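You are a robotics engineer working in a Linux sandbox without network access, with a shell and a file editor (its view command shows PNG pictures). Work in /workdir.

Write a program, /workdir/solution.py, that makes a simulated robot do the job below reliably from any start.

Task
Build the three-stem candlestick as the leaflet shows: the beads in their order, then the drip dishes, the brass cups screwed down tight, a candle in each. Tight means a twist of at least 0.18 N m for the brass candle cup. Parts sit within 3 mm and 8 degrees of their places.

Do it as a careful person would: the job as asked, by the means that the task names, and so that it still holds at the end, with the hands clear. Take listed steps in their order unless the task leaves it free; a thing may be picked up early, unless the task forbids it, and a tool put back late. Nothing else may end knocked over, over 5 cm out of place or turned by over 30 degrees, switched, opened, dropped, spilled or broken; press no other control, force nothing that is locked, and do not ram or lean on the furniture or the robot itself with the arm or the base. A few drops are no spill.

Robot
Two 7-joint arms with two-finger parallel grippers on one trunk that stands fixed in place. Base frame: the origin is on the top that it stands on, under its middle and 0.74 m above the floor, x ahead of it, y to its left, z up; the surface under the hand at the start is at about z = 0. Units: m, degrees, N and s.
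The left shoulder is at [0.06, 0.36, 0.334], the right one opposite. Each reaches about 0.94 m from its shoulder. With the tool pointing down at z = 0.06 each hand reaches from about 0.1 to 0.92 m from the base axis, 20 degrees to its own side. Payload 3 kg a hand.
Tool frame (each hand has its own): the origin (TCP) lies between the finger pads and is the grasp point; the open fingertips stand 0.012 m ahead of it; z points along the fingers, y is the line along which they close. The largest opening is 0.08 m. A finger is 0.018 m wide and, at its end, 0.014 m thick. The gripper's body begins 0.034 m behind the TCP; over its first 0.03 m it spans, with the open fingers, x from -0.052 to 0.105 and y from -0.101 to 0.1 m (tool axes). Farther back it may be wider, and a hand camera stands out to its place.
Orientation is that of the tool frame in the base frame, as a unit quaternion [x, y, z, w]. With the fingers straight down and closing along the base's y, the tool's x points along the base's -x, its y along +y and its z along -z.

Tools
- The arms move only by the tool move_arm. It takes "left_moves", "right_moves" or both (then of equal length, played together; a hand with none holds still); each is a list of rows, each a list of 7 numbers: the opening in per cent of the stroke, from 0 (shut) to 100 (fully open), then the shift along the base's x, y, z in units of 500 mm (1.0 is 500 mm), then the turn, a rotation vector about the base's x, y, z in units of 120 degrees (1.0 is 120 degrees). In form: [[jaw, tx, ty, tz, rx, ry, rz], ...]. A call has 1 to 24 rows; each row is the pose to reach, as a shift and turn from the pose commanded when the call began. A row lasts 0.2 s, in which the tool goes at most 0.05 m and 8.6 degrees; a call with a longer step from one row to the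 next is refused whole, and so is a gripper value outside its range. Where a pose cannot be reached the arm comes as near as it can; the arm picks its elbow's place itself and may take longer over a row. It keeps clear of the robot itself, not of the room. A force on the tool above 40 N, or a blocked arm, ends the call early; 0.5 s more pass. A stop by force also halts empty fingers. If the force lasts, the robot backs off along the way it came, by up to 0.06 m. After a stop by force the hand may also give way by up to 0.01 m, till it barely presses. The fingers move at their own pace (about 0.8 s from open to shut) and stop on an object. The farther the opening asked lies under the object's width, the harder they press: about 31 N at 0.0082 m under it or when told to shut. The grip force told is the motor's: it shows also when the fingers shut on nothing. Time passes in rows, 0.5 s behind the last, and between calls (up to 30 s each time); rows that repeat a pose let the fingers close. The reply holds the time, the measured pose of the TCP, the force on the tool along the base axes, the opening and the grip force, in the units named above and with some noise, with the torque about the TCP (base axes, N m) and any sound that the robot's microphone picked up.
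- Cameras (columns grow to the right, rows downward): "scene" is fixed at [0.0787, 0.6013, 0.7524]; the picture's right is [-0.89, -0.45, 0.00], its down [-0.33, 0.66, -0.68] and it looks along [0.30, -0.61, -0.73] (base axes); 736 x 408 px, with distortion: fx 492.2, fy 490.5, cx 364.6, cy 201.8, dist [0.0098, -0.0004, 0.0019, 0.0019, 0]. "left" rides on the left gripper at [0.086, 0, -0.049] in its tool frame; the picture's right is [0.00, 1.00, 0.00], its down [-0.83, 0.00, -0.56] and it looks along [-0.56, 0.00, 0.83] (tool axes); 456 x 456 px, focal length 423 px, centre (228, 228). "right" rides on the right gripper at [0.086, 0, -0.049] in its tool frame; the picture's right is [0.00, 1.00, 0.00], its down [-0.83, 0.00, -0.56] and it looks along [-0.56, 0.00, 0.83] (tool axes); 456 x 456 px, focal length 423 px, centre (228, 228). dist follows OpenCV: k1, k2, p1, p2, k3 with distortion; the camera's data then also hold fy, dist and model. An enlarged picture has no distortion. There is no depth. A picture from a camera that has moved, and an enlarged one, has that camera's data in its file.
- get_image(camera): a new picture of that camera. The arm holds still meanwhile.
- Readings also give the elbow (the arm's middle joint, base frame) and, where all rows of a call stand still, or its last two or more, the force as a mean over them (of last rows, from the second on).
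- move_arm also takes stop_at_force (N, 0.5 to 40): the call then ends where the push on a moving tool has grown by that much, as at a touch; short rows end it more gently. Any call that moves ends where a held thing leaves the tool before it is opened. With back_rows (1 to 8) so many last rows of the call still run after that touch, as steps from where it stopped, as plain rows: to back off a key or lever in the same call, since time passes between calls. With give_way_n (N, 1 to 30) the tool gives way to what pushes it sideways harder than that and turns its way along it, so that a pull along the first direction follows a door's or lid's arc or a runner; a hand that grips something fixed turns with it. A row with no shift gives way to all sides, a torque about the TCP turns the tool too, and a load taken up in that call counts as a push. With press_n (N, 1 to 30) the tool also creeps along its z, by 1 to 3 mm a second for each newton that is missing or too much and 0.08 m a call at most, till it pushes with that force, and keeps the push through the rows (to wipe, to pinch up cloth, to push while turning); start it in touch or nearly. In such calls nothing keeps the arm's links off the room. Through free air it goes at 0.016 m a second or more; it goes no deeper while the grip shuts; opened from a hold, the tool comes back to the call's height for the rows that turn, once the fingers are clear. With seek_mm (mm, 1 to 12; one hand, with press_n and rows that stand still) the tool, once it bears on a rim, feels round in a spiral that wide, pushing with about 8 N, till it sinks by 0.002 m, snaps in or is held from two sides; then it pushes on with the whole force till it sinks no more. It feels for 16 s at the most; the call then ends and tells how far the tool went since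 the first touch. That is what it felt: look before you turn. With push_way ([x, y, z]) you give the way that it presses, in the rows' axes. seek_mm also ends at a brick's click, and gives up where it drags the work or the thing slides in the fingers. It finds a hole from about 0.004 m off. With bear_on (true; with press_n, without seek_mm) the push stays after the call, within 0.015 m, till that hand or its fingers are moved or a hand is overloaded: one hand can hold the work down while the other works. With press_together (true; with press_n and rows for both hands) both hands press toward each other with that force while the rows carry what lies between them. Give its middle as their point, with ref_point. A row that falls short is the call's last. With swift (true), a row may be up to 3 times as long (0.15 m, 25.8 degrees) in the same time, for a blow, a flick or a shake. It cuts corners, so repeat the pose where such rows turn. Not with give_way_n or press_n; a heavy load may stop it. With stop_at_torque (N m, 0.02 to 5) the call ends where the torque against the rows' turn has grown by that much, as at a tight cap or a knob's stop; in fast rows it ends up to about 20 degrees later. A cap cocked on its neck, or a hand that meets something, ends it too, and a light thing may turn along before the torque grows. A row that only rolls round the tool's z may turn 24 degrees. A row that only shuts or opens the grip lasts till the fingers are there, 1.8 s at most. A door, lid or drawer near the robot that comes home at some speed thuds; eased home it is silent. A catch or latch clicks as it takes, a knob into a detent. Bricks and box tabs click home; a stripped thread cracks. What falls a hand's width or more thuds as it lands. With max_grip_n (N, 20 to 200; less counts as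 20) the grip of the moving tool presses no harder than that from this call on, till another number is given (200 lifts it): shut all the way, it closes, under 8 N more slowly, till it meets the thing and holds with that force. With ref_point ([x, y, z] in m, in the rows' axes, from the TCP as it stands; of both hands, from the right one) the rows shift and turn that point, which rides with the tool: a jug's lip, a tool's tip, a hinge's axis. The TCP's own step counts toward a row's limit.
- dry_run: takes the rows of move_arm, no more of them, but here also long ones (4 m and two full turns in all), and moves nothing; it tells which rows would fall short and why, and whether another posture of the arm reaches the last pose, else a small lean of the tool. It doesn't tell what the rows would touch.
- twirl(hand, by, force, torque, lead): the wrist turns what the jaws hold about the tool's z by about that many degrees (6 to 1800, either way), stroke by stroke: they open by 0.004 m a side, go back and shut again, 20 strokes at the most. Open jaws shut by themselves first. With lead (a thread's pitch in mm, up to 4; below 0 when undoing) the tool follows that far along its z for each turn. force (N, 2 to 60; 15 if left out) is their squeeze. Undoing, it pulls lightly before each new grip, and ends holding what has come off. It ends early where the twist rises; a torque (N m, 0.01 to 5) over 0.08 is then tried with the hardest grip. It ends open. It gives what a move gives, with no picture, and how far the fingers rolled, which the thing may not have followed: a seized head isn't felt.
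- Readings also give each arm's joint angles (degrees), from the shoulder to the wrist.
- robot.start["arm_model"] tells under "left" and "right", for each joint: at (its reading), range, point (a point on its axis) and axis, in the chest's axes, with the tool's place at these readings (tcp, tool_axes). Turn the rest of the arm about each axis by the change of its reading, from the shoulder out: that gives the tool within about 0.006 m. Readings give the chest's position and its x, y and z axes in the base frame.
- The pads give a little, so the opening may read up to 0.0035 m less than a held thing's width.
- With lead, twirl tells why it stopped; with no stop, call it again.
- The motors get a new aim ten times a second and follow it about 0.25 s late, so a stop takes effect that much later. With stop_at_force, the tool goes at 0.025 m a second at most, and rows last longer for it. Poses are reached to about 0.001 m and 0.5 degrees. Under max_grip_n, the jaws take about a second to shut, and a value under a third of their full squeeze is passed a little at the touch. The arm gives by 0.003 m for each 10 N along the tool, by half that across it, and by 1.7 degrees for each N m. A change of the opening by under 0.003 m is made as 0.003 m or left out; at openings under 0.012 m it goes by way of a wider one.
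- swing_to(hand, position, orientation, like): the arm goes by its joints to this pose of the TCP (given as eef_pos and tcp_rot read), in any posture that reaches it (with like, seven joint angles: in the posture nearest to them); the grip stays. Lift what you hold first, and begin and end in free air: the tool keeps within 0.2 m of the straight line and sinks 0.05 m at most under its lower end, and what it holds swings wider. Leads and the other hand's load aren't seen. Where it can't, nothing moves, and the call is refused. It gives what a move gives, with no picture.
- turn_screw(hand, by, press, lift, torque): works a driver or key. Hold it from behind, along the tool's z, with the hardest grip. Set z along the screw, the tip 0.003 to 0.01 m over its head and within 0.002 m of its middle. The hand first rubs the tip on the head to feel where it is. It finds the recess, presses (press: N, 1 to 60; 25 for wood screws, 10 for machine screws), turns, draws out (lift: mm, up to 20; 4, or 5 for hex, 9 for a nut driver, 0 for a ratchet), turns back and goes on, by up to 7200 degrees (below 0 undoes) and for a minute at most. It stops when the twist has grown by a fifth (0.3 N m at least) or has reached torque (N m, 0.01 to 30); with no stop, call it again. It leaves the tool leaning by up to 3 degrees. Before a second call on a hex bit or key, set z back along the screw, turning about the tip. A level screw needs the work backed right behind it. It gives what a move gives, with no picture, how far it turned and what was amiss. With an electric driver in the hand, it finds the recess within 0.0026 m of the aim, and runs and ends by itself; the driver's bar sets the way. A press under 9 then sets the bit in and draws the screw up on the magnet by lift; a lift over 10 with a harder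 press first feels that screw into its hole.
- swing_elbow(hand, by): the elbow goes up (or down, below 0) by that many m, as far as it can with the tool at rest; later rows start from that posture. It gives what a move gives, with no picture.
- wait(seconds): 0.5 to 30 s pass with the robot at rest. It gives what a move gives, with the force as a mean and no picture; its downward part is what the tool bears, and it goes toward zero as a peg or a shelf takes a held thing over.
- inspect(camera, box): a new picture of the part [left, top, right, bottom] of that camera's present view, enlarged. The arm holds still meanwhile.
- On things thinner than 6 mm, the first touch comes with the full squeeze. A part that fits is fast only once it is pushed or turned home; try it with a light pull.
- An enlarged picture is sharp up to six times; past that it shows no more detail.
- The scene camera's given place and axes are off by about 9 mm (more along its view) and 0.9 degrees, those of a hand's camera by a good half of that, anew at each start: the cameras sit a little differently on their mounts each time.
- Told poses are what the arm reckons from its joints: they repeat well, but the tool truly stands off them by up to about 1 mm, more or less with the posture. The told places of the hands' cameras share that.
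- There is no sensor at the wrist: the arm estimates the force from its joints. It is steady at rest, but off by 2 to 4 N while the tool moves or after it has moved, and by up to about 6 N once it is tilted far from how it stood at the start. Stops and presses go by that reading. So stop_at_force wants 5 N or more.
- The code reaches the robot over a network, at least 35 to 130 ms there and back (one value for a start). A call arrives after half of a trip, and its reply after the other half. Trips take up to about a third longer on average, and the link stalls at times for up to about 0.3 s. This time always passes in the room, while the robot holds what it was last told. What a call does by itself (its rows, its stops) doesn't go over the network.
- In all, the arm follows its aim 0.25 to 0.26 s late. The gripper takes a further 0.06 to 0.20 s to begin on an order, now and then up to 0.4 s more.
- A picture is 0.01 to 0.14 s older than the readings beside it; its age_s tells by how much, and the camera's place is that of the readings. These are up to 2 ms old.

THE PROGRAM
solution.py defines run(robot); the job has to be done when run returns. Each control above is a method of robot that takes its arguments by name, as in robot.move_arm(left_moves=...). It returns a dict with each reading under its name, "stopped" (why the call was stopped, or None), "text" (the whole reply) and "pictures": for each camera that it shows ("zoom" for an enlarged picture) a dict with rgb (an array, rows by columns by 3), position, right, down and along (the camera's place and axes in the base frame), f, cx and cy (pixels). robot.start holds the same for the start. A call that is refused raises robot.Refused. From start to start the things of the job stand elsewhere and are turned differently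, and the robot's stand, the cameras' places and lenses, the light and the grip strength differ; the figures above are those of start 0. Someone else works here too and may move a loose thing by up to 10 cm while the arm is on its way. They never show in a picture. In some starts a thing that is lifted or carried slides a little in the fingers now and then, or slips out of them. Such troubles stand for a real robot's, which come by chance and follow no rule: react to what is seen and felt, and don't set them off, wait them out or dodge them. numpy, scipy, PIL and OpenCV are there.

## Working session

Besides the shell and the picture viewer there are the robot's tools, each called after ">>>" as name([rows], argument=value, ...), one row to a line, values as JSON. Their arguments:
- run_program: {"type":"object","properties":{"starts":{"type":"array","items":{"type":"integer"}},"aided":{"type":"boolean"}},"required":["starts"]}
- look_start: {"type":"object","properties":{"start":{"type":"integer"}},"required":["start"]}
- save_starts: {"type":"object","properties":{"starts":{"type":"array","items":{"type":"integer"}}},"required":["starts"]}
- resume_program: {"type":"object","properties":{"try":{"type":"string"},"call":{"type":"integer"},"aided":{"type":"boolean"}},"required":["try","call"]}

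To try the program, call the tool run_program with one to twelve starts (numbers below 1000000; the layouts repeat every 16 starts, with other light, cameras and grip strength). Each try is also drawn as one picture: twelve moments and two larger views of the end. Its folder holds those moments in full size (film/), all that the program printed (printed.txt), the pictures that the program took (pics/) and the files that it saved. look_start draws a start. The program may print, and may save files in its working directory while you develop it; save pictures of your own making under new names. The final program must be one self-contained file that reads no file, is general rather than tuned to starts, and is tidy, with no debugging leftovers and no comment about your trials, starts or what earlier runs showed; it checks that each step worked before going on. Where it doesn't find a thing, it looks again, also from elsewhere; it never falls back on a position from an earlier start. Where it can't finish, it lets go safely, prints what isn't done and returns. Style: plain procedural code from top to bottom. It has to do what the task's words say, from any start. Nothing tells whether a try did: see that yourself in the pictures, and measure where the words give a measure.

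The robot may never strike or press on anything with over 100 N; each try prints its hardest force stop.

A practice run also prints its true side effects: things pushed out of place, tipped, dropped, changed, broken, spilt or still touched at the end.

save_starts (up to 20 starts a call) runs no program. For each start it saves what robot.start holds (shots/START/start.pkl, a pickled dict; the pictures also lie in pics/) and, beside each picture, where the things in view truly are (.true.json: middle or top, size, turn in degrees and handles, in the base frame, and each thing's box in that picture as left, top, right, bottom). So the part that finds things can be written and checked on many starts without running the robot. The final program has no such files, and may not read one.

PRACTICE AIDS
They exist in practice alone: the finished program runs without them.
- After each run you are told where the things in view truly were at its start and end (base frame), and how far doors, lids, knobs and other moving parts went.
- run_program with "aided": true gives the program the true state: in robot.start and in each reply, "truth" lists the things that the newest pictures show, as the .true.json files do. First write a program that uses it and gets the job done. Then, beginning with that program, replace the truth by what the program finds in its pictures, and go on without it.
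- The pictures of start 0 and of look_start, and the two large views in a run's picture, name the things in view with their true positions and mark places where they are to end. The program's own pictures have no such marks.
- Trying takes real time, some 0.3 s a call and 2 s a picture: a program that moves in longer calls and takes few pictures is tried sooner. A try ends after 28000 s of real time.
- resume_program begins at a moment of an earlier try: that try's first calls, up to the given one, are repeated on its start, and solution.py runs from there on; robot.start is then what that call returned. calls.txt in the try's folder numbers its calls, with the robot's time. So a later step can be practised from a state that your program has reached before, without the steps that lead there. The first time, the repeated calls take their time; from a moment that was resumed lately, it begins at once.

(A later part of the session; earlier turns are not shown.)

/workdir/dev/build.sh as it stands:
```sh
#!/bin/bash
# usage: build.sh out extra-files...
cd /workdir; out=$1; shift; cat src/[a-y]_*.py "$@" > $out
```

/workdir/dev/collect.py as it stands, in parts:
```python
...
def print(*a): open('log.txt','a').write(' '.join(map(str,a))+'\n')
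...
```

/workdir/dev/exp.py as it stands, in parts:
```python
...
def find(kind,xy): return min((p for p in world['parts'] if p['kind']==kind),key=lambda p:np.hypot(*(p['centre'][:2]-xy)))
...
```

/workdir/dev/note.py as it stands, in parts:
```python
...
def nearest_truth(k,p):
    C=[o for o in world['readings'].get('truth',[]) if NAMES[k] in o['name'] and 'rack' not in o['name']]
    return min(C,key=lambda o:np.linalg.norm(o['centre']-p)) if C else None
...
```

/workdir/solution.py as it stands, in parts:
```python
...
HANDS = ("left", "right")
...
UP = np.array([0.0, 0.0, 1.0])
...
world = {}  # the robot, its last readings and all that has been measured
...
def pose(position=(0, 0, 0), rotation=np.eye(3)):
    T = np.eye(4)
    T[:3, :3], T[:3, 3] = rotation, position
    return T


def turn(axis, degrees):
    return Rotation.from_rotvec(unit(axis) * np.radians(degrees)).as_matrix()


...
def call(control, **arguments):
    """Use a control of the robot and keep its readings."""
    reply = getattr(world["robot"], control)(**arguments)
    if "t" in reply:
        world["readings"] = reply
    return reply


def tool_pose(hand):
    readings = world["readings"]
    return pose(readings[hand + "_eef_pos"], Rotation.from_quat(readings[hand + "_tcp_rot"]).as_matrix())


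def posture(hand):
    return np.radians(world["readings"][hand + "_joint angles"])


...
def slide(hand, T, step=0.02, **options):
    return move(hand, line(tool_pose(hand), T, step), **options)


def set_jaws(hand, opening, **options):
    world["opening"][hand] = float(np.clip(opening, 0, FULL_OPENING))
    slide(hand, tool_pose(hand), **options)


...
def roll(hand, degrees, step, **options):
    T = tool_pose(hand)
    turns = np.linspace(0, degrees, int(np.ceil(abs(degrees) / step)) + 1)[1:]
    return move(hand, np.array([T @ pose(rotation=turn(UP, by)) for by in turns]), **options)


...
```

```bash
cd /workdir && ls -t runs | head -12; d=runs/$(ls -t runs | head -1); ls $d; cat $d/printed.txt | head -80
```

```text
021_start1
020_start1
019_start23
019_start27
019_start21
019_start24
019_start26
019_start30
019_start18
018_start13
017_start2
016_start2
calls.txt
film
film.png
pics
printed.txt
solution.py
start t 1289.7 q7 96.4 yaw -66.2 Tz 0.020 [-0.6, -2.8, 1.6] [0.3857, -0.1405, 0.1411] 0.0425 0.0 cup ([0.385, -0.14, 0.132], -109.0) base []
olled: 378.0 | strokes: 6 | stopped: it turns too hard, or the strokes slip, at about 0.33 N m
twirl t 1340.7 q7 -65.5 yaw 97.7 Tz -0.050 [-1.4, -1.8, -0.9] [0.3841, -0.1401, 0.1404] 0.0428 0.0 cup ([0.384, -0.14, 0.131], -103.0) base []
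back t 1344.1 q7 -124.9 yaw 157.7 Tz 0.020 [1.2, -0.6, 0.9] [0.3842, -0.1402, 0.1401] 0.04 0.1 cup ([0.384, -0.14, 0.131], -103.0) base []
free t 1346.2 q7 -120.8 yaw 153.7 Tz 0.000 [1.4, -0.9, 0.6] [0.3841, -0.1401, 0.14] 0.04 0.1 cup ([0.384, -0.14, 0.131], -103.0) base []
free t 1348.2 q7 -117.1 yaw 150.0 Tz 0.040 [2.8, -1.6, 1.3] [0.384, -0.1401, 0.14] 0.04 0.0 cup ([0.384, -0.14, 0.131], -103.0) base []
free t 1350.2 q7 -112.9 yaw 145.8 Tz -0.110 [1.6, -2.3, 0.9] [0.384, -0.14, 0.1408] 0.04 0.0 cup ([0.384, -0.14, 0.131], -103.0) base []
free t 1352.2 q7 -109.1 yaw 142.1 Tz -0.110 [0.0, -1.8, 1.2] [0.3839, -0.1399, 0.1407] 0.04 0.0 cup ([0.384, -0.14, 0.131], -103.0) base []
shut t 1354.4 q7 -109.1 yaw 142.1 Tz -0.110 [0.3, -1.5, 1.1] [0.384, -0.1399, 0.1407] 0.0274 22.5 cup ([0.384, -0.14, 0.131], -103.0) base []
tighten t 1356.4 q7 -105.1 yaw 138.4 Tz 0.020 [-3.7, -2.6, 1.9] [0.3837, -0.1397, 0.1405] 0.0277 21.7 cup ([0.384, -0.14, 0.131], -103.0) base []
tighten t 1358.5 q7 -101.2 yaw 134.1 Tz -0.010 [-5.0, 0.2, 1.9] [0.3837, -0.1396, 0.1405] 0.0277 22.6 cup ([0.384, -0.14, 0.131], -104.0) base []
tighten t 1360.5 q7 -97.2 yaw 129.9 Tz 0.090 [-0.6, -1.0, 1.3] [0.3839, -0.1398, 0.1405] 0.0281 22.5 cup ([0.384, -0.14, 0.131], -104.0) base []
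tighten t 1362.5 q7 -93.0 yaw 126.3 Tz 0.060 [-2.1, 2.6, 1.3] [0.3835, -0.1392, 0.1405] 0.0277 21.8 cup ([0.384, -0.14, 0.131], -104.0) base []
tighten t 1364.5 q7 -88.9 yaw 122.0 Tz -0.020 [-0.3, -0.7, 2.3] [0.3841, -0.14, 0.1405] 0.0277 22.2 cup ([0.384, -0.14, 0.131], -104.0) base []
tighten t 1366.5 q7 -85.5 yaw 118.2 Tz 0.130 [-0.4, -0.5, 1.9] [0.3838, -0.1395, 0.1405] 0.0277 22.5 cup ([0.384, -0.14, 0.131], -104.0) base []
tighten t 1368.5 q7 -81.5 yaw 114.1 Tz -0.100 [-0.2, -1.8, 1.4] [0.3841, -0.1399, 0.1405] 0.0277 21.9 cup ([0.384, -0.14, 0.131], -104.0) base []
tighten t 1370.8 q7 -77.5 yaw 110.2 Tz 0.030 [0.6, -1.0, 1.4] [0.384, -0.1395, 0.1405] 0.0277 21.9 cup ([0.384, -0.14, 0.131], -104.0) base []
tighten t 1372.8 q7 -73.2 yaw 105.9 Tz -0.130 [0.4, -2.3, 1.0] [0.3841, -0.1398, 0.1405] 0.0277 22.1 cup ([0.384, -0.14, 0.131], -104.0) base []
tighten t 1374.8 q7 -69.4 yaw 102.1 Tz 0.110 [-1.3, 1.5, 2.1] [0.3839, -0.1389, 0.1409] 0.0277 22.6 cup ([0.384, -0.14, 0.131], -105.0) base []
tighten t 1376.8 q7 -65.6 yaw 98.2 Tz 0.200 [-0.9, 0.8, 1.7] [0.384, -0.1393, 0.1408] 0.0277 22.4 cup ([0.384, -0.14, 0.131], -105.0) base []
tighten t 1378.8 q7 -61.5 yaw 94.2 Tz -0.030 [-1.7, 1.1, 0.6] [0.3841, -0.1391, 0.1409] 0.0277 21.9 cup ([0.384, -0.14, 0.131], -105.0) base []
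loosen t 1380.9 q7 -65.1 yaw 97.4 Tz -0.070 [-0.4, -1.6, 1.3] [0.3843, -0.1397, 0.1409] 0.0277 21.8 cup ([0.384, -0.14, 0.131], -105.0) base []
loosen t 1382.9 q7 -69.6 yaw 101.7 Tz -0.050 [0.7, -2.9, 0.7] [0.3845, -0.1404, 0.1411] 0.0277 22.1 cup ([0.384, -0.14, 0.131], -105.0) base []
loosen t 1384.9 q7 -73.1 yaw 105.4 Tz -0.240 [-0.4, -0.8, -0.5] [0.3842, -0.1398, 0.1409] 0.0277 22.4 cup ([0.384, -0.14, 0.131], -104.0) base []
loosen t 1386.9 q7 -77.2 yaw 109.3 Tz -0.300 [0.6, -2.2, 0.2] [0.3844, -0.1403, 0.1409] 0.0277 22.0 cup ([0.384, -0.14, 0.131], -104.0) base []
loosen t 1388.9 q7 -81.6 yaw 113.4 Tz -0.080 [0.6, -3.4, -0.1] [0.3843, -0.1401, 0.141] 0.0277 21.9 cup ([0.384, -0.14, 0.131], -104.0) base []
loosen t 1391.0 q7 -85.1 yaw 117.5 Tz -0.070 [0.3, -4.0, -0.5] [0.3843, -0.1401, 0.1411] 0.0277 22.1 cup ([0.384, -0.14, 0.131], -104.0) base []
loosen t 1393.1 q7 -89.2 yaw 121.3 Tz -0.180 [-1.3, -6.2, 2.2] [0.3845, -0.1405, 0.1411] 0.0277 22.6 cup ([0.384, -0.14, 0.131], -104.0) base []
loosen t 1395.1 q7 -93.3 yaw 125.5 Tz -0.220 [-0.7, -1.7, -0.7] [0.3841, -0.1398, 0.1411] 0.0277 22.1 cup ([0.384, -0.14, 0.131], -103.0) base []
loosen t 1397.1 q7 -97.6 yaw 129.6 Tz -0.120 [0.3, -6.0, 2.3] [0.3846, -0.1406, 0.1408] 0.0281 22.1 cup ([0.384, -0.14, 0.131], -103.0) base []
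loosen t 1399.2 q7 -101.2 yaw 133.8 Tz -0.010 [0.6, -5.9, -0.2] [0.3843, -0.1399, 0.1409] 0.0277 21.9 cup ([0.384, -0.14, 0.131], -103.0) base []
loosen t 1401.2 q7 -105.5 yaw 137.9 Tz -0.080 [2.3, -7.2, 1.3] [0.3846, -0.1403, 0.1409] 0.0277 21.7 cup ([0.384, -0.14, 0.131], -103.0) base []
loosen t 1403.2 q7 -109.0 yaw 141.6 Tz -0.190 [-0.6, -4.4, 2.6] [0.3841, -0.1398, 0.1409] 0.0274 21.7 cup ([0.384, -0.14, 0.131], -103.0) base []
loosen t 1405.2 q7 -113.2 yaw 145.6 Tz -0.210 [0.7, -3.8, -1.2] [0.3844, -0.1401, 0.1409] 0.0277 21.7 cup ([0.384, -0.14, 0.131], -102.0) base []
loosen t 1407.2 q7 -117.1 yaw 149.5 Tz -0.190 [2.6, -4.4, -0.7] [0.3846, -0.1402, 0.1411] 0.0277 22.1 cup ([0.384, -0.14, 0.131], -102.0) base []
loosen t 1409.2 q7 -121.1 yaw 153.8 Tz -0.090 [-0.2, -2.0, 0.6] [0.3841, -0.1401, 0.1409] 0.0277 21.7 cup ([0.384, -0.14, 0.131], -102.0) base []
loosen t 1411.2 q7 -124.8 yaw 157.6 Tz -0.190 [1.2, -5.2, 3.6] [0.3848, -0.1403, 0.1409] 0.0274 22.1 cup ([0.384, -0.14, 0.131], -102.0) base []
tighten t 1413.3 q7 -121.6 yaw 154.2 Tz 0.190 [1.9, -4.8, 1.2] [0.3844, -0.1401, 0.141] 0.0277 21.6 cup ([0.384, -0.14, 0.131], -102.0) base []
tighten t 1415.3 q7 -116.8 yaw 150.0 Tz 0.040 [-1.1, -5.0, 3.4] [0.384, -0.1398, 0.1409] 0.0277 21.4 cup ([0.384, -0.14, 0.131], -102.0) base []
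tighten t 1417.4 q7 -113.1 yaw 146.1 Tz 0.030 [-1.4, -5.4, 2.4] [0.3839, -0.1397, 0.1409] 0.0277 22.0 cup ([0.384, -0.14, 0.131], -102.0) base []
tighten t 1419.5 q7 -109.3 yaw 141.9 Tz -0.040 [-2.6, -6.4, 2.5] [0.3836, -0.1396, 0.1408] 0.0274 22.1 cup ([0.384, -0.14, 0.131], -102.0) base []
tighten t 1421.5 q7 -105.2 yaw 138.3 Tz 0.210 [-4.2, -0.5, 2.1] [0.3836, -0.1395, 0.1409] 0.0277 22.5 cup ([0.384, -0.14, 0.131], -103.0) base []
tighten t 1423.6 q7 -100.8 yaw 133.9 Tz 0.150 [-2.5, 1.7, -0.4] [0.3836, -0.1394, 0.1408] 0.0277 21.6 cup ([0.384, -0.14, 0.131], -103.0) base []
tighten t 1425.6 q7 -97.7 yaw 130.2 Tz 0.140 [-1.1, -0.8, -0.5] [0.3837, -0.1394, 0.1408] 0.0277 21.9 cup ([0.384, -0.14, 0.131], -103.0) base []
tighten t 1427.6 q7 -93.1 yaw 125.9 Tz -0.010 [-1.8, -1.0, 1.4] [0.3838, -0.1395, 0.1409] 0.0277 21.5 cup ([0.384, -0.14, 0.131], -103.0) base []
tighten t 1429.6 q7 -89.1 yaw 122.1 Tz 0.020 [-3.3, -0.7, 1.4] [0.3837, -0.1393, 0.1409] 0.0277 21.7 cup ([0.384, -0.14, 0.131], -103.0) base []
tighten t 1431.6 q7 -85.0 yaw 118.2 Tz 0.090 [-3.6, -4.1, 4.5] [0.3838, -0.1394, 0.1409] 0.0277 21.7 cup ([0.384, -0.14, 0.131], -103.0) base []
tighten t 1433.7 q7 -81.6 yaw 114.2 Tz -0.080 [-0.3, -3.1, 1.3] [0.3839, -0.1394, 0.1408] 0.0277 22.1 cup ([0.384, -0.14, 0.131], -103.0) base []
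tighten t 1435.7 q7 -77.5 yaw 110.1 Tz -0.020 [-2.2, 0.5, 0.9] [0.3839, -0.1392, 0.1409] 0.0277 21.9 cup ([0.384, -0.14, 0.131], -103.0) base []
tighten t 1437.7 q7 -73.6 yaw 106.3 Tz -0.010 [-0.9, -0.7, -0.2] [0.3841, -0.1397, 0.1408] 0.0277 21.4 cup ([0.384, -0.14, 0.131], -104.0) base []
tighten t 1439.8 q7 -69.5 yaw 102.3 Tz 0.090 [-2.7, 1.4, 1.0] [0.3841, -0.139, 0.1409] 0.0277 21.9 cup ([0.384, -0.14, 0.131], -104.0) base []
tighten t 1441.8 q7 -65.7 yaw 98.3 Tz 0.180 [-0.4, -3.6, 2.5] [0.3843, -0.1397, 0.141] 0.0277 21.9 cup ([0.384, -0.14, 0.131], -104.0) base []
tighten t 1443.8 q7 -61.5 yaw 94.2 Tz 0.050 [-0.2, -0.2, 1.1] [0.3843, -0.1389, 0.141] 0.0277 22.2 cup ([0.384, -0.14, 0.131], -104.0) base []
```

```bash
cd /workdir && grep -n -i -E "twirl|first turn|put on|tighten" runs/020_start1/printed.txt | head -90; sed -n 915,945p runs/020_start1/calls.txt | cut -c1-220
```

```text
145:   [294] put on green 0.0505 0.0505 None [0.8, 0.1, 0.3]
157:   [322] put on green 0.0503 0.0505 None [0.1, 0.2, 1.4]
169:   [353] put on purple 0.0491 0.0495 None [2.0, 1.2, 1.3]
181:   [386] put on blue 0.0354 0.046 stopped in row 18 (left hand): the force on the tool changed by as much as was asked; the commanded pose now lies on the row's line, as far along as the tool got [2.6, 3.4, -0.3]
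233:   [467] put on blue 0.0459 0.046 None [2.9, 2.3, 2.4]
286:   [565] put on blue 0.0216 0.046 stopped in row 13 (right hand): the force on the tool changed by as much as was asked; the commanded pose now lies on the row's line, as far along as the tool got [-2.3, -0.1, -0.7]
355:   [739] put on blue 0.0459 0.046 None [1.3, 0.2, 0.9]
367:   [766] put on yellow 0.0016 0.0485 stopped in row 6 (left hand): the force on the tool changed by as much as was asked; the commanded pose now lies on the row's line, as far along as the tool got [3.4, -0.1, 1.0]
422:   [867] put on yellow 0.0486 0.0485 None [1.2, 0.1, 0.6]
434:   [896] put on orange 0.0016 0.036 stopped in row 6 (left hand): the force on the tool changed by as much as was asked; the commanded pose now lies on the row's line, as far along as the tool got [2.1, 0.0, 0.7]
481:   [978] put on orange 0.0355 0.036 None [2.9, 1.1, 1.2]
493:   [1009] put on dish 0.0141 0.014 None [1.0, 0.0, 0.4]
505:   [1035] put on dish 0.0139 0.014 None [1.8, 0.4, 1.1]
517:   [1060] put on dish 0.0133 0.014 None [1.7, -0.1, 0.8]
545:   [1142] put on cup 0.001 0.008 stopped in row 5 (right hand): the force on the tool changed by as much as was asked; the commanded pose now lies on the row's line, as far along as the tool got [-2.4, -3.9, 2.4]
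587:   [1218] put on cup 0.0036 0.008 stopped in row 6 (right hand): the force on the tool changed by as much as was asked; the commanded pose now lies on the row's line, as far along as the tool got [-1.1, -3.8, -6.1]
588:   [1219] first turn None [0.3855, -0.1393, 0.1458]
589:   [1288] twirl None [0.3857, -0.1404, 0.1411] .3198, 0.6551]
594:   [1323] twirl the twist at the wrist rose to the torque asked for [0.3855, -0.1401, 0.1402] xes: [[1.0, 0.0, 0.0], [0.0, 1.0, 0.0], [0.0, 0.0, 1.0]]
598:   [1327] tighten -0.157 0.0514 [-4.0, -5.9, 9.8] [0.3857, -0.14, 0.1399]
600:   [1328] tighten -0.157 -0.0188 [-1.8, -3.3, 7.6] [0.3857, -0.1401, 0.1398]
602:   [1329] tighten -0.157 -0.0192 [-0.9, -7.0, 9.6] [0.3859, -0.14, 0.1395]
604:   [1329] tighten -0.157 -0.0089 [-1.1, -6.3, 9.4] [0.3857, -0.14, 0.1393]
606:   [1330] tighten -0.157 0.15 [-1.0, -4.9, 9.5] [0.3859, -0.14, 0.1392]
638:   [1410] put on cup -0.0006 0.008 stopped in row 5 (left hand): the force on the tool changed by as much as was asked; the commanded pose now lies on the row's line, as far along as the tool got [2.5, -0.3, 0.6]
685:   [1493] put on cup 0.0024 0.008 stopped in row 6 (right hand): the force on the tool changed by as much as was asked; the commanded pose now lies on the row's line, as far along as the tool got [1.6, -2.3, 1.4]
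686:   [1496] first turn None [0.3853, 0.0408, 0.145]
687:   [1558] twirl None [0.3854, 0.0397, 0.1407] 0.1799, 0.6071]
692:   [1602] twirl the twist at the wrist rose to the torque asked for [0.3852, 0.0407, 0.1388] xes: [[1.0, 0.0, 0.0], [0.0, 1.0, 0.0], [0.0, 0.0, 1.0]]
696:   [1606] tighten -0.0621 0.2148 [-1.0, -2.4, 8.3] [0.385, 0.0411, 0.1386]
698:   [1607] tighten -0.0621 0.0951 [-1.0, -2.7, 8.4] [0.385, 0.0416, 0.1385]
700:   [1607] tighten -0.0621 0.0509 [-2.4, -2.1, 11.7] [0.385, 0.0419, 0.1383]
702:   [1608] tighten -0.0621 0.034 [0.2, 0.2, 8.8] [0.3851, 0.042, 0.1382]
704:   [1609] tighten -0.0621 0.1133 [0.0, -1.2, 10.1] [0.3852, 0.042, 0.138]
706:   [1610] tighten -0.0621 0.2325 [-0.3, -1.6, 9.7] [0.3854, 0.0419, 0.1379]
708:   [1611] tighten -0.0621 0.1423 [-1.6, -2.0, 9.2] [0.3855, 0.0417, 0.1377]
710:   [1611] tighten -0.0621 0.145 [-1.5, -2.9, 9.3] [0.3855, 0.0414, 0.1376]
712:   [1612] tighten -0.0621 0.0485 [-3.6, -5.1, 11.3] [0.3856, 0.0417, 0.1376]
714:   [1613] tighten -0.0621 0.174 [-2.4, -2.6, 7.1] [0.3856, 0.0416, 0.1374]
716:   [1614] tighten -0.0621 0.0461 [-2.1, -2.9, 8.8] [0.3855, 0.0418, 0.1371]
718:   [1614] tighten -0.0621 -0.0225 [-2.0, -2.4, 9.2] [0.3855, 0.0417, 0.1369]
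720:   [1615] tighten -0.0621 0.0366 [-2.9, -3.3, 10.7] [0.3855, 0.0415, 0.1367]
722:   [1616] tighten -0.0621 0.0698 [-0.9, -3.9, 8.2] [0.3857, 0.0419, 0.1366]
724:   [1617] tighten -0.0621 0.1788 [-3.1, -3.4, 11.4] [0.3858, 0.042, 0.1366]
726:   [1618] tighten -0.0621 0.2221 [-1.8, -3.4, 8.9] [0.3858, 0.042, 0.1366]
728:   [1618] tighten -0.0621 0.064 [-1.6, -6.8, 11.9] [0.3859, 0.042, 0.1366]
730:   [1619] tighten -0.0621 0.237 [-0.7, -5.7, 9.7] [0.386, 0.042, 0.1366]
732:   [1620] tighten -0.0621 0.1047 [2.9, -4.2, 8.0] [0.3863, 0.0423, 0.1366]
734:   [1621] tighten -0.0621 0.1528 [2.7, -4.5, 9.8] [0.3866, 0.0425, 0.1366]
915 1205.9 s move_arm
916 1206.0 s get_image
917 1207.7 s move_arm
918 1209.2 s swing_to
919 1212.4 s swing_to
920 1213.1 s move_arm
921 1214.2 s wait
922 1214.2 s get_image
923 1214.4 s inspect
924 1215.9 s move_arm
925 1217.6 s move_arm
926 1219.2 s move_arm
927 1288.5 s twirl
928 1322.9 s twirl
929 1324.2 s move_arm
930 1325.2 s move_arm
931 1326.3 s move_arm
932 1327.1 s move_arm
933 1327.8 s move_arm
934 1328.6 s move_arm
935 1329.3 s move_arm
936 1330.1 s move_arm
937 1331.5 s move_arm
938 1332.8 s move_arm
939 1333.9 s wait
940 1334.0 s get_image
941 1334.0 s inspect
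942 1336.4 s swing_to
943 1337.5 s wait
944 1337.5 s get_image
945 1337.7 s inspect
```

```bash
cd /workdir && cat > dev/exp4.py <<'EOF'

def run(robot):
    world.update({"robot": robot, "readings": robot.start, "held": None, "working hand":"right","opening": dict.fromkeys(HANDS, .04)})
    h='right'
    def log(tag):
        r=call('get_image',camera='scene'); b=[o for o in r['truth'] if 'base' in o['name'] or 'stick' in o['name']]; c0=nearest_truth('cup',tool_pose(h)[:3,3])
        r=call('get_image',camera=h); c=nearest_truth('cup',tool_pose(h)[:3,3])
        print(tag,'t',r['t'],'q7 %.1f'%r[h+'_joint angles'][6],'Tz %.3f'%r[h+'_wrist_torque'][2],r[h+'_eef_pos'],'cup',c and (c['centre'],c['yaw']),'base',b and (b[0]['centre'],b[0]['yaw']))
        return r
    r=log('start')
    print(r['truth'])
    for f,tq,by in [(4,None,300),(4,None,100),(4,None,60),(7,None,60),(10,None,60),(10,.12,60),(10,.18,60),(10,.18,60),(10,.25,60),(10,.25,60),(10,.3,60),(10,.3,60),(10,.4,60),(10,.4,60),(10,.6,60)]:
        r=call('twirl',hand=h,by=by,force=f,lead=1.25,**({'torque':tq} if tq else {})); print('F',f,'tq',tq,r['text'][r['text'].find('rolled')-10:].replace('\n',' | ')[:200]); log('   ')
EOF
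dev/build.sh solution.py dev/note.py dev/exp4.py
```

```text
(no output)
```

>>> resume_program(try="020_start1", call=927, aided=true)

```text
start 1: the program crashed; ended at 1289 s after 2 calls; force stops 0; side effects: none; picture: runs/022_start1/film.png
truly, at the start (base frame, m): green barrel bead middle [0.438, 0.246, 0.029], turned 26.0 degrees; blue round bead middle [0.483, -0.094, 0.028], turned -102.0 degrees; drip dish middle [0.222, 0.067, 0.02], turned -174.0 degrees; purple spindle bead middle [0.392, 0.132, 0.028], turned -95.0 degrees; yellow drum bead middle [0.352, -0.355, 0.027], turned 81.0 degrees; orange disc bead middle [0.375, 0.22, 0.023], turned -90.0 degrees; drip dish middle [0.27, -0.05, 0.02], turned -90.0 degrees; green barrel bead middle [0.376, -0.243, 0.029], turned 7.0 degrees; blue round bead middle [0.485, 0.054, 0.028], turned -79.0 degrees; drip dish middle [0.217, -0.157, 0.02], turned 162.0 degrees; red candle middle [0.28, -0.225, 0.053], turned -90.0 degrees; red candle middle [0.28, -0.275, 0.053], turned -90.0 degrees; red candle middle [0.28, -0.325, 0.053], turned -90.0 degrees; brass candle cup middle [0.171, 0.13, 0.014], turned 68.0 degrees; brass candle cup middle [0.281, 0.195, 0.026], turned -138.0 degrees; brass candle cup middle [0.23, 0.202, 0.026], turned 178.0 degrees
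truly, at the end (base frame, m): green barrel bead middle [0.385, 0.04, 0.059], turned 25.0 degrees; blue round bead middle [0.386, -0.14, 0.092], turned 148.0 degrees; drip dish middle [0.385, 0.039, 0.116], turned -114.0 degrees; purple spindle bead middle [0.386, -0.05, 0.058], turned -115.0 degrees; orange disc bead middle [0.385, -0.05, 0.115], turned -90.0 degrees; drip dish middle [0.386, -0.14, 0.116], turned 176.0 degrees; green barrel bead middle [0.386, -0.14, 0.059], turned 27.0 degrees; drip dish middle [0.386, -0.05, 0.134], turned -178.0 degrees; brass candle cup middle [0.385, -0.14, 0.132], turned -109.0 degrees; brass candle cup middle [0.282, 0.193, 0.026], turned -50.0 degrees; brass candle cup middle [0.23, 0.205, 0.026], turned 96.0 degrees; candlestick base middle [0.385, -0.05, 0.076], turned -90.0 degrees; candlestick board middle [0.355, -0.05, 0.014], turned -90.0 degrees; candlestick leaflet middle [0.636, -0.047, 0.133], turned -92.0 degrees
Traceback (most recent call last):
  File "solution.py", line 1583, in run
    r=log('start')
  File "solution.py", line 1581, in log
    print(tag,'t',r['t'],'q7 %.1f'%r[h+'_joint angles'][6],'Tz %.3f'%r[h+'_wrist_torque'][2],r[h+'_eef_pos'],'cup',c and (c['centre'],c['yaw']),'base',b and (b[0]['centre'],b[0]['yaw']))
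                  ~^^^^^
KeyError: 't'
```

```bash
cd /workdir && sed -i "s/r=call('get_image',camera=h); c=/call('get_image',camera=h); r=call('wait',seconds=.5); c=/" dev/exp4.py && dev/build.sh solution.py dev/note.py dev/exp4.py
```

```text
(no output)
```

>>> resume_program(try="020_start1", call=927, aided=true)

```text
start 1: the program ran to its end; ended at 1480 s after 63 calls; force stops 0; side effects: none; picture: runs/023_start1/film.png
truly, at the start (base frame, m): green barrel bead middle [0.438, 0.246, 0.029], turned 26.0 degrees; blue round bead middle [0.483, -0.094, 0.028], turned -102.0 degrees; drip dish middle [0.222, 0.067, 0.02], turned -174.0 degrees; purple spindle bead middle [0.392, 0.132, 0.028], turned -95.0 degrees; yellow drum bead middle [0.352, -0.355, 0.027], turned 81.0 degrees; orange disc bead middle [0.375, 0.22, 0.023], turned -90.0 degrees; drip dish middle [0.27, -0.05, 0.02], turned -90.0 degrees; green barrel bead middle [0.376, -0.243, 0.029], turned 7.0 degrees; blue round bead middle [0.485, 0.054, 0.028], turned -79.0 degrees; drip dish middle [0.217, -0.157, 0.02], turned 162.0 degrees; red candle middle [0.28, -0.225, 0.053], turned -90.0 degrees; red candle middle [0.28, -0.275, 0.053], turned -90.0 degrees; red candle middle [0.28, -0.325, 0.053], turned -90.0 degrees; brass candle cup middle [0.171, 0.13, 0.014], turned 68.0 degrees; brass candle cup middle [0.281, 0.195, 0.026], turned -138.0 degrees; brass candle cup middle [0.23, 0.202, 0.026], turned 178.0 degrees
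truly, at the end (base frame, m): green barrel bead middle [0.383, 0.03, 0.059], turned 23.0 degrees; blue round bead middle [0.374, -0.149, 0.092], turned 145.0 degrees; drip dish middle [0.383, 0.03, 0.116], turned -117.0 degrees; purple spindle bead middle [0.379, -0.06, 0.058], turned -118.0 degrees; drip dish middle [0.375, -0.149, 0.116], turned 173.0 degrees; green barrel bead middle [0.375, -0.149, 0.059], turned 24.0 degrees; drip dish middle [0.379, -0.06, 0.134], turned 179.0 degrees; brass candle cup middle [0.374, -0.149, 0.131], turned -106.0 degrees; brass candle cup middle [0.282, 0.193, 0.026], turned -50.0 degrees; brass candle cup middle [0.23, 0.204, 0.026], turned 96.0 degrees; candlestick base middle [0.379, -0.059, 0.076], turned -93.0 degrees; candlestick board middle [0.355, -0.05, 0.014], turned -90.0 degrees; candlestick leaflet middle [0.636, -0.047, 0.133], turned -92.0 degrees
5, 0.131], -103.0) base ([0.381, -0.055, 0.076], -90.0)
F 10 tq None ] | fingers rolled: 60.0 | strokes: 4
    t 1427.2 q7 90.3 Tz -0.100 [0.3858, -0.1604, 0.1451] cup ([0.38, -0.15, 0.131], -104.0) base ([0.381, -0.06, 0.076], -91.0)
F 10 tq 0.12 ] | fingers rolled: 17.0 | strokes: 1 | stopped: the grip shut on nothing
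    t 1450.3 q7 64.2 Tz -0.130 [0.3907, -0.1651, 0.1438] cup ([0.374, -0.149, 0.131], -106.0) base ([0.379, -0.059, 0.076], -93.0)
F 10 tq 0.18 ] | fingers rolled: 0.0 | strokes: 0 | stopped: the jaws are shut, and hold nothing
    t 1453.7 q7 64.2 Tz -0.130 [0.3907, -0.1651, 0.1438] cup ([0.374, -0.149, 0.131], -106.0) base ([0.379, -0.059, 0.076], -93.0)
F 10 tq 0.18 ] | fingers rolled: 0.0 | strokes: 0 | stopped: the jaws are shut, and hold nothing
    t 1457.0 q7 64.2 Tz -0.130 [0.3907, -0.1651, 0.1438] cup ([0.374, -0.149, 0.131], -106.0) base ([0.379, -0.059, 0.076], -93.0)
F 10 tq 0.25 ] | fingers rolled: 0.0 | strokes: 0 | stopped: the jaws are shut, and hold nothing
    t 1460.2 q7 64.2 Tz -0.120 [0.3907, -0.1651, 0.1438] cup ([0.374, -0.149, 0.131], -106.0) base ([0.379, -0.059, 0.076], -93.0)
F 10 tq 0.25 ] | fingers rolled: 0.0 | strokes: 0 | stopped: the jaws are shut, and hold nothing
    t 1463.5 q7 64.2 Tz -0.130 [0.3907, -0.1651, 0.1438] cup ([0.374, -0.149, 0.131], -106.0) base ([0.379, -0.059, 0.076], -93.0)
F 10 tq 0.3 ] | fingers rolled: 0.0 | strokes: 0 | stopped: the jaws are shut, and hold nothing
    t 1466.8 q7 64.2 Tz -0.130 [0.3907, -0.1651, 0.1438] cup ([0.374, -0.149, 0.131], -106.0) base ([0.379, -0.059, 0.076], -93.0)
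F 10 tq 0.3 ] | fingers rolled: 0.0 | strokes: 0 | stopped: the jaws are shut, and hold nothing
    t 1470.0 q7 64.2 Tz -0.130 [0.3907, -0.1651, 0.1438] cup ([0.374, -0.149, 0.131], -106.0) base ([0.379, -0.059, 0.076], -93.0)
F 10 tq 0.4 ] | fingers rolled: 0.0 | strokes: 0 | stopped: the jaws are shut, and hold nothing
    t 1473.2 q7 64.2 Tz -0.130 [0.3907, -0.1651, 0.1438] cup ([0.374, -0.149, 0.131], -106.0) base ([0.379, -0.059, 0.076], -93.0)
F 10 tq 0.4 ] | fingers rolled: 0.0 | strokes: 0 | stopped: the jaws are shut, and hold nothing
    t 1476.5 q7 64.2 Tz -0.130 [0.3907, -0.1651, 0.1438] cup ([0.374, -0.149, 0.131], -106.0) base ([0.379, -0.059, 0.076], -93.0)
F 10 tq 0.6 ] | fingers rolled: 0.0 | strokes: 0 | stopped: the jaws are shut, and hold nothing
    t 1479.7 q7 64.2 Tz -0.130 [0.3907, -0.1651, 0.1438] cup ([0.374, -0.149, 0.131], -106.0) base ([0.379, -0.059, 0.076], -93.0)
```

```bash
cd /workdir && cut -c1-900 runs/023_start1/printed.txt | head -24
```

```text
start t 1289.7 q7 96.4 Tz 0.020 [0.3857, -0.1405, 0.1411] cup ([0.385, -0.14, 0.132], -109.0) base ([0.385, -0.05, 0.076], -90.0)
[{'name': 'green barrel bead', 'centre': [0.385, 0.04, 0.059], 'size': [0.036, 0.036, 0.034], 'yaw': 25.0, 'tilt': 0, 'foot_top_z': [0.042, 0.076]}, {'name': 'blue round bead', 'centre': [0.386, -0.14, 0.092], 'size': [0.042, 0.042, 0.032], 'yaw': 148.0, 'tilt': 0, 'foot_top_z': [0.076, 0.108]}, {'name': 'drip dish', 'centre': [0.385, 0.039, 0.116], 'size': [0.054, 0.054, 0.016], 'yaw': -114.0, 'tilt': 0, 'foot_top_z': [0.108, 0.124]}, {'name': 'purple spindle bead', 'centre': [0.386, -0.05, 0.058], 'size': [0.044, 0.044, 0.032], 'yaw': -115.0, 'tilt': 0, 'foot_top_z': [0.042, 0.074]}, {'name': 'orange disc bead', 'centre': [0.385, -0.05, 0.115], 'size': [0.05, 0.05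, 0.022], 'yaw': -90.0, 'tilt': 0, 'foot_top_z': [0.104, 0.126]}, {'name': 'drip dish', 'centre': [0.386, -0.14, 0.116], 'size': [0.054, 0.054, 0.016], 'yaw': 176.0, 'tilt': 0, 'foot_top_z': [0.108, 0.124]}, {'name': 'green ba
F 4 tq None ] | fingers rolled: 300.0 | strokes: 3
    t 1317.1 q7 37.0 Tz -0.070 [0.3854, -0.1402, 0.1407] cup ([0.385, -0.14, 0.131], -50.0) base ([0.385, -0.05, 0.076], -90.0)
F 4 tq None ] | fingers rolled: 100.0 | strokes: 4
    t 1346.9 q7 43.1 Tz -0.100 [0.389, -0.1414, 0.1411] cup ([0.384, -0.14, 0.131], -103.0) base ([0.384, -0.05, 0.076], -90.0)
F 4 tq None ] | fingers rolled: 34.0 | strokes: 4 | stopped: it turns too hard, or the strokes slip, at about 0.37 N m
    t 1373.3 q7 73.0 Tz -0.080 [0.3883, -0.1462, 0.1409] cup ([0.382, -0.141, 0.131], -104.0) base ([0.384, -0.051, 0.076], -91.0)
F 7 tq None ] | fingers rolled: 60.0 | strokes: 3
    t 1399.9 q7 78.6 Tz -0.150 [0.3874, -0.1513, 0.1432] cup ([0.382, -0.145, 0.131], -103.0) base ([0.381, -0.055, 0.076], -90.0)
F 10 tq None ] | fingers rolled: 60.0 | strokes: 4
    t 1427.2 q7 90.3 Tz -0.100 [0.3858, -0.1604, 0.1451] cup ([0.38, -0.15, 0.131], -104.0) base ([0.381, -0.06, 0.076], -91.0)
F 10 tq 0.12 ] | fingers rolled: 17.0 | strokes: 1 | stopped: the grip shut on nothing
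    t 1450.3 q7 64.2 Tz -0.130 [0.3907, -0.1651, 0.1438] cup ([0.374, -0.149, 0.131], -106.0) base ([0.379, -0.059, 0.076], -93.0)
F 10 tq 0.18 ] | fingers rolled: 0.0 | strokes: 0 | stopped: the jaws are shut, and hold nothing
    t 1453.7 q7 64.2 Tz -0.130 [0.3907, -0.1651, 0.1438] cup ([0.374, -0.149, 0.131], -106.0) base ([0.379, -0.059, 0.076], -93.0)
F 10 tq 0.18 ] | fingers rolled: 0.0 | strokes: 0 | stopped: the jaws are shut, and hold nothing
    t 1457.0 q7 64.2 Tz -0.130 [0.3907, -0.1651, 0.1438] cup ([0.374, -0.149, 0.131], -106.0) base ([0.379, -0.059, 0.076], -93.0)
F 10 tq 0.25 ] | fingers rolled: 0.0 | strokes: 0 | stopped: the jaws are shut, and hold nothing
    t 1460.2 q7 64.2 Tz -0.120 [0.3907, -0.1651, 0.1438] cup ([0.374, -0.149, 0.131], -106.0) base ([0.379, -0.059, 0.076], -93.0)
F 10 tq 0.25 ] | fingers rolled: 0.0 | strokes: 0 | stopped: the jaws are shut, and hold nothing
    t 1463.5 q7 64.2 Tz -0.130 [0.3907, -0.1651, 0.1438] cup ([0.374, -0.149, 0.131], -106.0) base ([0.379, -0.059, 0.076], -93.0)
F 10 tq 0.3 ] | fingers rolled: 0.0 | strokes: 0 | stopped: the jaws are shut, and hold nothing
    t 1466.8 q7 64.2 Tz -0.130 [0.3907, -0.1651, 0.1438] cup ([0.374, -0.149, 0.131], -106.0) base ([0.379, -0.059, 0.076], -93.0)
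```

View /workdir/runs/023_start1/film.png

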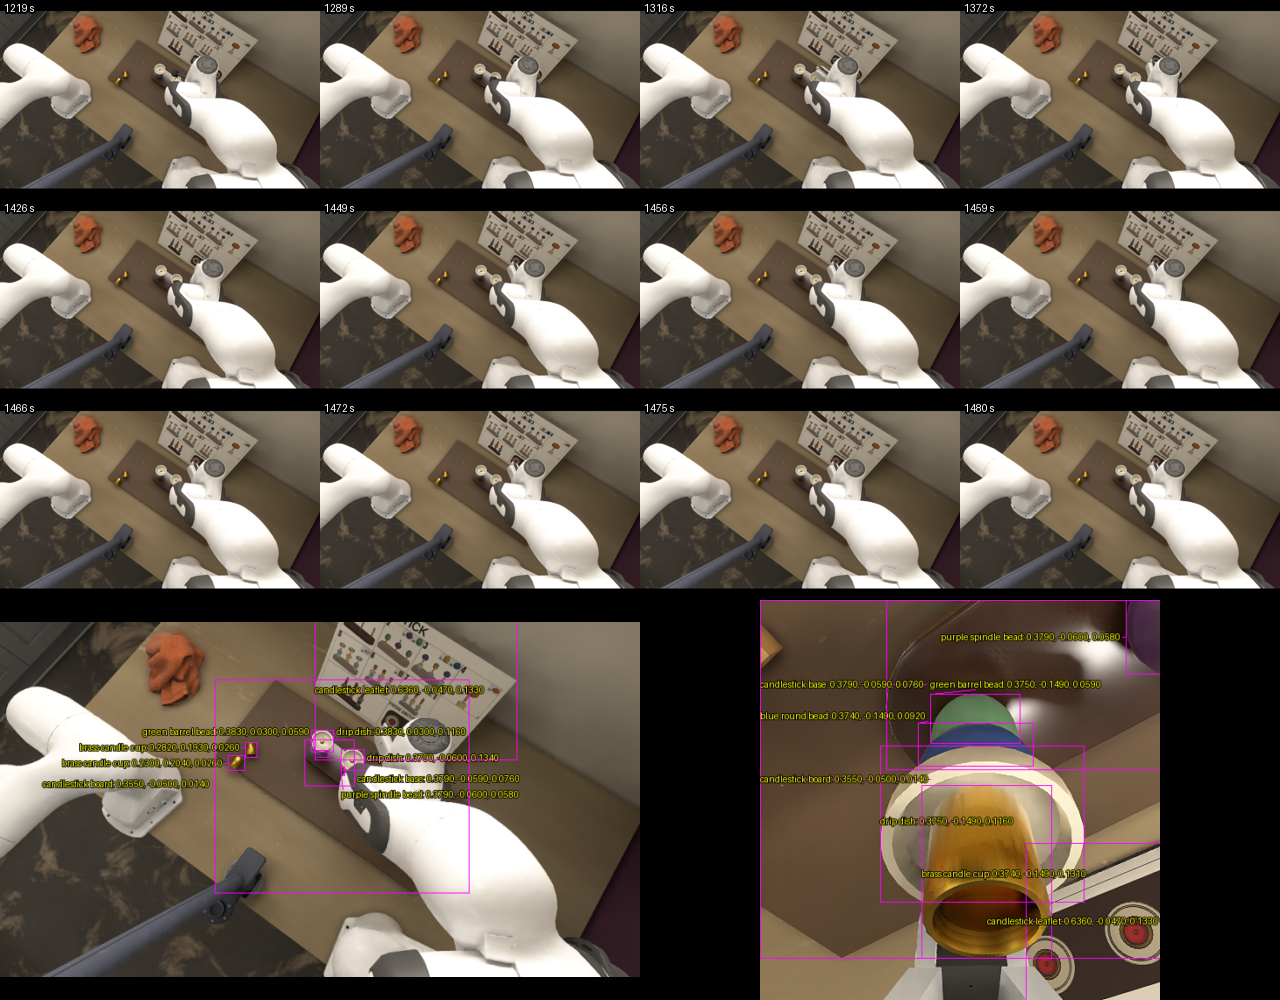

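```bash
cd /workdir && cat > dev/exp4.py <<'EOF'

def run(robot):
    world.update({"robot": robot, "readings": robot.start, "held": None, "working hand":"right","opening": dict.fromkeys(HANDS, .04)})
    h='right'
    def log(tag):
        r=call('get_image',camera='scene'); b=[o for o in r['truth'] if 'base' in o['name'] or 'stick' in o['name']]
        call('get_image',camera=h); r=call('wait',seconds=.5); c=nearest_truth('cup',tool_pose(h)[:3,3])
        print(tag,'t',r['t'],'q7 %.1f'%r[h+'_joint angles'][6],'Tz %.3f'%r[h+'_wrist_torque'][2],r[h+'_grip_force'],r[h+'_eef_pos'],'cup',c and (c['centre'],c['yaw']),'base',b and (b[0]['centre'],b[0]['yaw']))
        return r
    log('start')
    T0=tool_pose(h)
    if posture(h)[6]>1.5: T0=T0@pose(rotation=turn(UP,-80))
    set_jaws(h,.04); slide(h,T0)
    def trial(tag,X,step):
        q=world['readings'][h+'_joint angles'][6]
        s=roll(h,step*20,step,stop_at_torque=X); r=world['readings']
        print(tag,X,step,'rolled %.1f'%(r[h+'_joint angles'][6]-q),'Tz',r[h+'_wrist_torque'][2],r[h+'_grip_force'],(s or '')[:90])
    for X in (.05,.1,.15,.2,.25,.3,.4,.5):
      for step in (1,2.5):
        set_jaws(h,.04); slide(h,T0); roll(h,5,2.5)
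        trial('free',X,step)
        slide(h,T0); roll(h,5,2.5); set_jaws(h,0,max_grip_n=200)
        trial('GRIP',X,step)
      log('    ')
EOF
dev/build.sh solution.py dev/note.py dev/exp4.py
```

```text
(no output)
```

>>> resume_program(try="020_start1", call=928, aided=true)

```text
start 1: the program ran to its end; ended at 1552 s after 157 calls; force stops 0; side effects: candle cup is still touched; picture: runs/024_start1/film.png
truly, at the start (base frame, m): green barrel bead middle [0.438, 0.246, 0.029], turned 26.0 degrees; blue round bead middle [0.483, -0.094, 0.028], turned -102.0 degrees; drip dish middle [0.222, 0.067, 0.02], turned -174.0 degrees; purple spindle bead middle [0.392, 0.132, 0.028], turned -95.0 degrees; yellow drum bead middle [0.352, -0.355, 0.027], turned 81.0 degrees; orange disc bead middle [0.375, 0.22, 0.023], turned -90.0 degrees; drip dish middle [0.27, -0.05, 0.02], turned -90.0 degrees; green barrel bead middle [0.376, -0.243, 0.029], turned 7.0 degrees; blue round bead middle [0.485, 0.054, 0.028], turned -79.0 degrees; drip dish middle [0.217, -0.157, 0.02], turned 162.0 degrees; red candle middle [0.28, -0.225, 0.053], turned -90.0 degrees; red candle middle [0.28, -0.275, 0.053], turned -90.0 degrees; red candle middle [0.28, -0.325, 0.053], turned -90.0 degrees; brass candle cup middle [0.171, 0.13, 0.014], turned 68.0 degrees; brass candle cup middle [0.281, 0.195, 0.026], turned -138.0 degrees; brass candle cup middle [0.23, 0.202, 0.026], turned 178.0 degrees
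truly, at the end (base frame, m): green barrel bead middle [0.387, 0.043, 0.059], turned 24.0 degrees; blue round bead middle [0.381, -0.137, 0.092], turned 146.0 degrees; drip dish middle [0.386, 0.043, 0.116], turned -116.0 degrees; purple spindle bead middle [0.384, -0.047, 0.058], turned -117.0 degrees; orange disc bead middle [0.383, -0.047, 0.115], turned -92.0 degrees; drip dish middle [0.381, -0.137, 0.116], turned 174.0 degrees; green barrel bead middle [0.381, -0.137, 0.059], turned 25.0 degrees; drip dish middle [0.384, -0.047, 0.134], turned 180.0 degrees; brass candle cup middle [0.38, -0.137, 0.131], turned -108.0 degrees; brass candle cup middle [0.283, 0.194, 0.026], turned -50.0 degrees; brass candle cup middle [0.23, 0.206, 0.026], turned 96.0 degrees; candlestick base middle [0.384, -0.047, 0.076], turned -92.0 degrees; candlestick board middle [0.355, -0.049, 0.014], turned -90.0 degrees; candlestick leaflet middle [0.636, -0.047, 0.133], turned -92.0 degrees
 0.131], -103.0) base ([0.385, -0.05, 0.076], -90.0)
free 0.15 1 rolled 19.7 Tz -0.03 0.0 
GRIP 0.15 1 rolled 0.5 Tz -0.29 22.0 stopped in row 2 (right hand): the torque grew by the amount asked; the commanded pose is 
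free 0.15 2.5 rolled 49.5 Tz -0.02 0.1 
GRIP 0.15 2.5 rolled 0.5 Tz -0.13 21.9 stopped in row 2 (right hand): the torque grew by the amount asked; the commanded pose is 
     t 1388.6 q7 43.6 Tz -0.190 21.8 [0.3855, -0.1402, 0.1403] cup ([0.385, -0.14, 0.131], -103.0) base ([0.385, -0.05, 0.076], -90.0)
free 0.2 1 rolled 20.0 Tz -0.04 0.1 
GRIP 0.2 1 rolled 0.9 Tz -0.21 21.7 stopped in row 3 (right hand): the torque grew by the amount asked; the commanded pose is 
free 0.2 2.5 rolled 49.5 Tz -0.06 0.2 
GRIP 0.2 2.5 rolled 0.9 Tz -0.39 22.2 stopped in row 2 (right hand): the torque grew by the amount asked; the commanded pose is 
     t 1414.5 q7 43.4 Tz -0.220 21.7 [0.3856, -0.1403, 0.1401] cup ([0.385, -0.14, 0.131], -103.0) base ([0.385, -0.05, 0.076], -90.0)
free 0.25 1 rolled 19.9 Tz 0.01 0.1 
GRIP 0.25 1 rolled 0.7 Tz -0.33 21.8 stopped in row 3 (right hand): the torque grew by the amount asked; the commanded pose is 
free 0.25 2.5 rolled 49.7 Tz -0.1 0.0 
GRIP 0.25 2.5 rolled 1.0 Tz -0.32 21.4 stopped in row 2 (right hand): the torque grew by the amount asked; the commanded pose is 
     t 1441.2 q7 43.6 Tz -0.260 21.9 [0.3854, -0.1403, 0.1399] cup ([0.385, -0.14, 0.131], -103.0) base ([0.385, -0.05, 0.076], -90.0)
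free 0.3 1 rolled 19.7 Tz -0.1 0.1 
GRIP 0.3 1 rolled 0.9 Tz -0.28 22.1 stopped in row 3 (right hand): the torque grew by the amount asked; the commanded pose is 
free 0.3 2.5 rolled 49.9 Tz -0.09 0.1 
GRIP 0.3 2.5 rolled 49.1 Tz 0.2 21.8 
     t 1475.5 q7 92.1 Tz 0.200 22.0 [0.3852, -0.1411, 0.1404] cup ([0.385, -0.141, 0.131], -104.0) base ([0.385, -0.051, 0.076], -90.0)
free 0.4 1 rolled 19.8 Tz -0.07 0.0 
GRIP 0.4 1 rolled 19.1 Tz 0.25 21.4 
free 0.4 2.5 rolled 50.2 Tz -0.13 0.1 
GRIP 0.4 2.5 rolled 17.7 Tz -0.3 22.0 stopped in row 8 (right hand): the torque grew by the amount asked; the commanded pose is 
     t 1512.7 q7 60.1 Tz -0.210 21.9 [0.3857, -0.1411, 0.1407] cup ([0.385, -0.141, 0.131], -105.0) base ([0.385, -0.051, 0.076], -90.0)
free 0.5 1 rolled 19.8 Tz -0.06 0.0 
GRIP 0.5 1 rolled 18.5 Tz 0.21 22.5 
free 0.5 2.5 rolled 49.9 Tz 0.0 0.1 
GRIP 0.5 2.5 rolled 48.7 Tz 0.21 22.0 
     t 1551.7 q7 91.3 Tz 0.170 21.6 [0.3843, -0.1433, 0.1398] cup ([0.38, -0.137, 0.131], -108.0) base ([0.384, -0.047, 0.076], -92.0)
```

```bash
cd /workdir && cut -c1-250 runs/024_start1/printed.txt | head -14
```

```text
start t 1324.1 q7 37.7 Tz 0.090 0.0 [0.3855, -0.1401, 0.1402] cup ([0.385, -0.14, 0.131], -103.0) base ([0.385, -0.05, 0.076], -90.0)
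free 0.05 1 rolled 3.4 Tz -0.07 0.0 stopped in row 5 (right hand): the torque grew by the amount asked; the commanded pose is 
GRIP 0.05 1 rolled 0.3 Tz -0.2 22.3 stopped in row 2 (right hand): the torque grew by the amount asked; the commanded pose is 
free 0.05 2.5 rolled 5.5 Tz 0.01 0.1 stopped in row 3 (right hand): the torque grew by the amount asked; the commanded pose is 
GRIP 0.05 2.5 rolled 0.6 Tz -0.28 21.6 stopped in row 2 (right hand): the torque grew by the amount asked; the commanded pose is 
     t 1343.2 q7 43.2 Tz -0.280 22.1 [0.3856, -0.1403, 0.1401] cup ([0.385, -0.14, 0.131], -103.0) base ([0.385, -0.05, 0.076], -90.0)
free 0.1 1 rolled 4.1 Tz -0.04 0.0 stopped in row 5 (right hand): the torque grew by the amount asked; the commanded pose is 
GRIP 0.1 1 rolled 0.4 Tz -0.07 22.1 stopped in row 2 (right hand): the torque grew by the amount asked; the commanded pose is 
free 0.1 2.5 rolled 10.6 Tz -0.03 0.0 stopped in row 6 (right hand): the torque grew by the amount asked; the commanded pose is 
GRIP 0.1 2.5 rolled 0.5 Tz -0.4 22.3 stopped in row 2 (right hand): the torque grew by the amount asked; the commanded pose is 
     t 1361.4 q7 42.9 Tz -0.200 22.3 [0.3862, -0.1403, 0.1403] cup ([0.385, -0.14, 0.131], -103.0) base ([0.385, -0.05, 0.076], -90.0)
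free 0.15 1 rolled 19.7 Tz -0.03 0.0 
GRIP 0.15 1 rolled 0.5 Tz -0.29 22.0 stopped in row 2 (right hand): the torque grew by the amount asked; the commanded pose is 
free 0.15 2.5 rolled 49.5 Tz -0.02 0.1 
```

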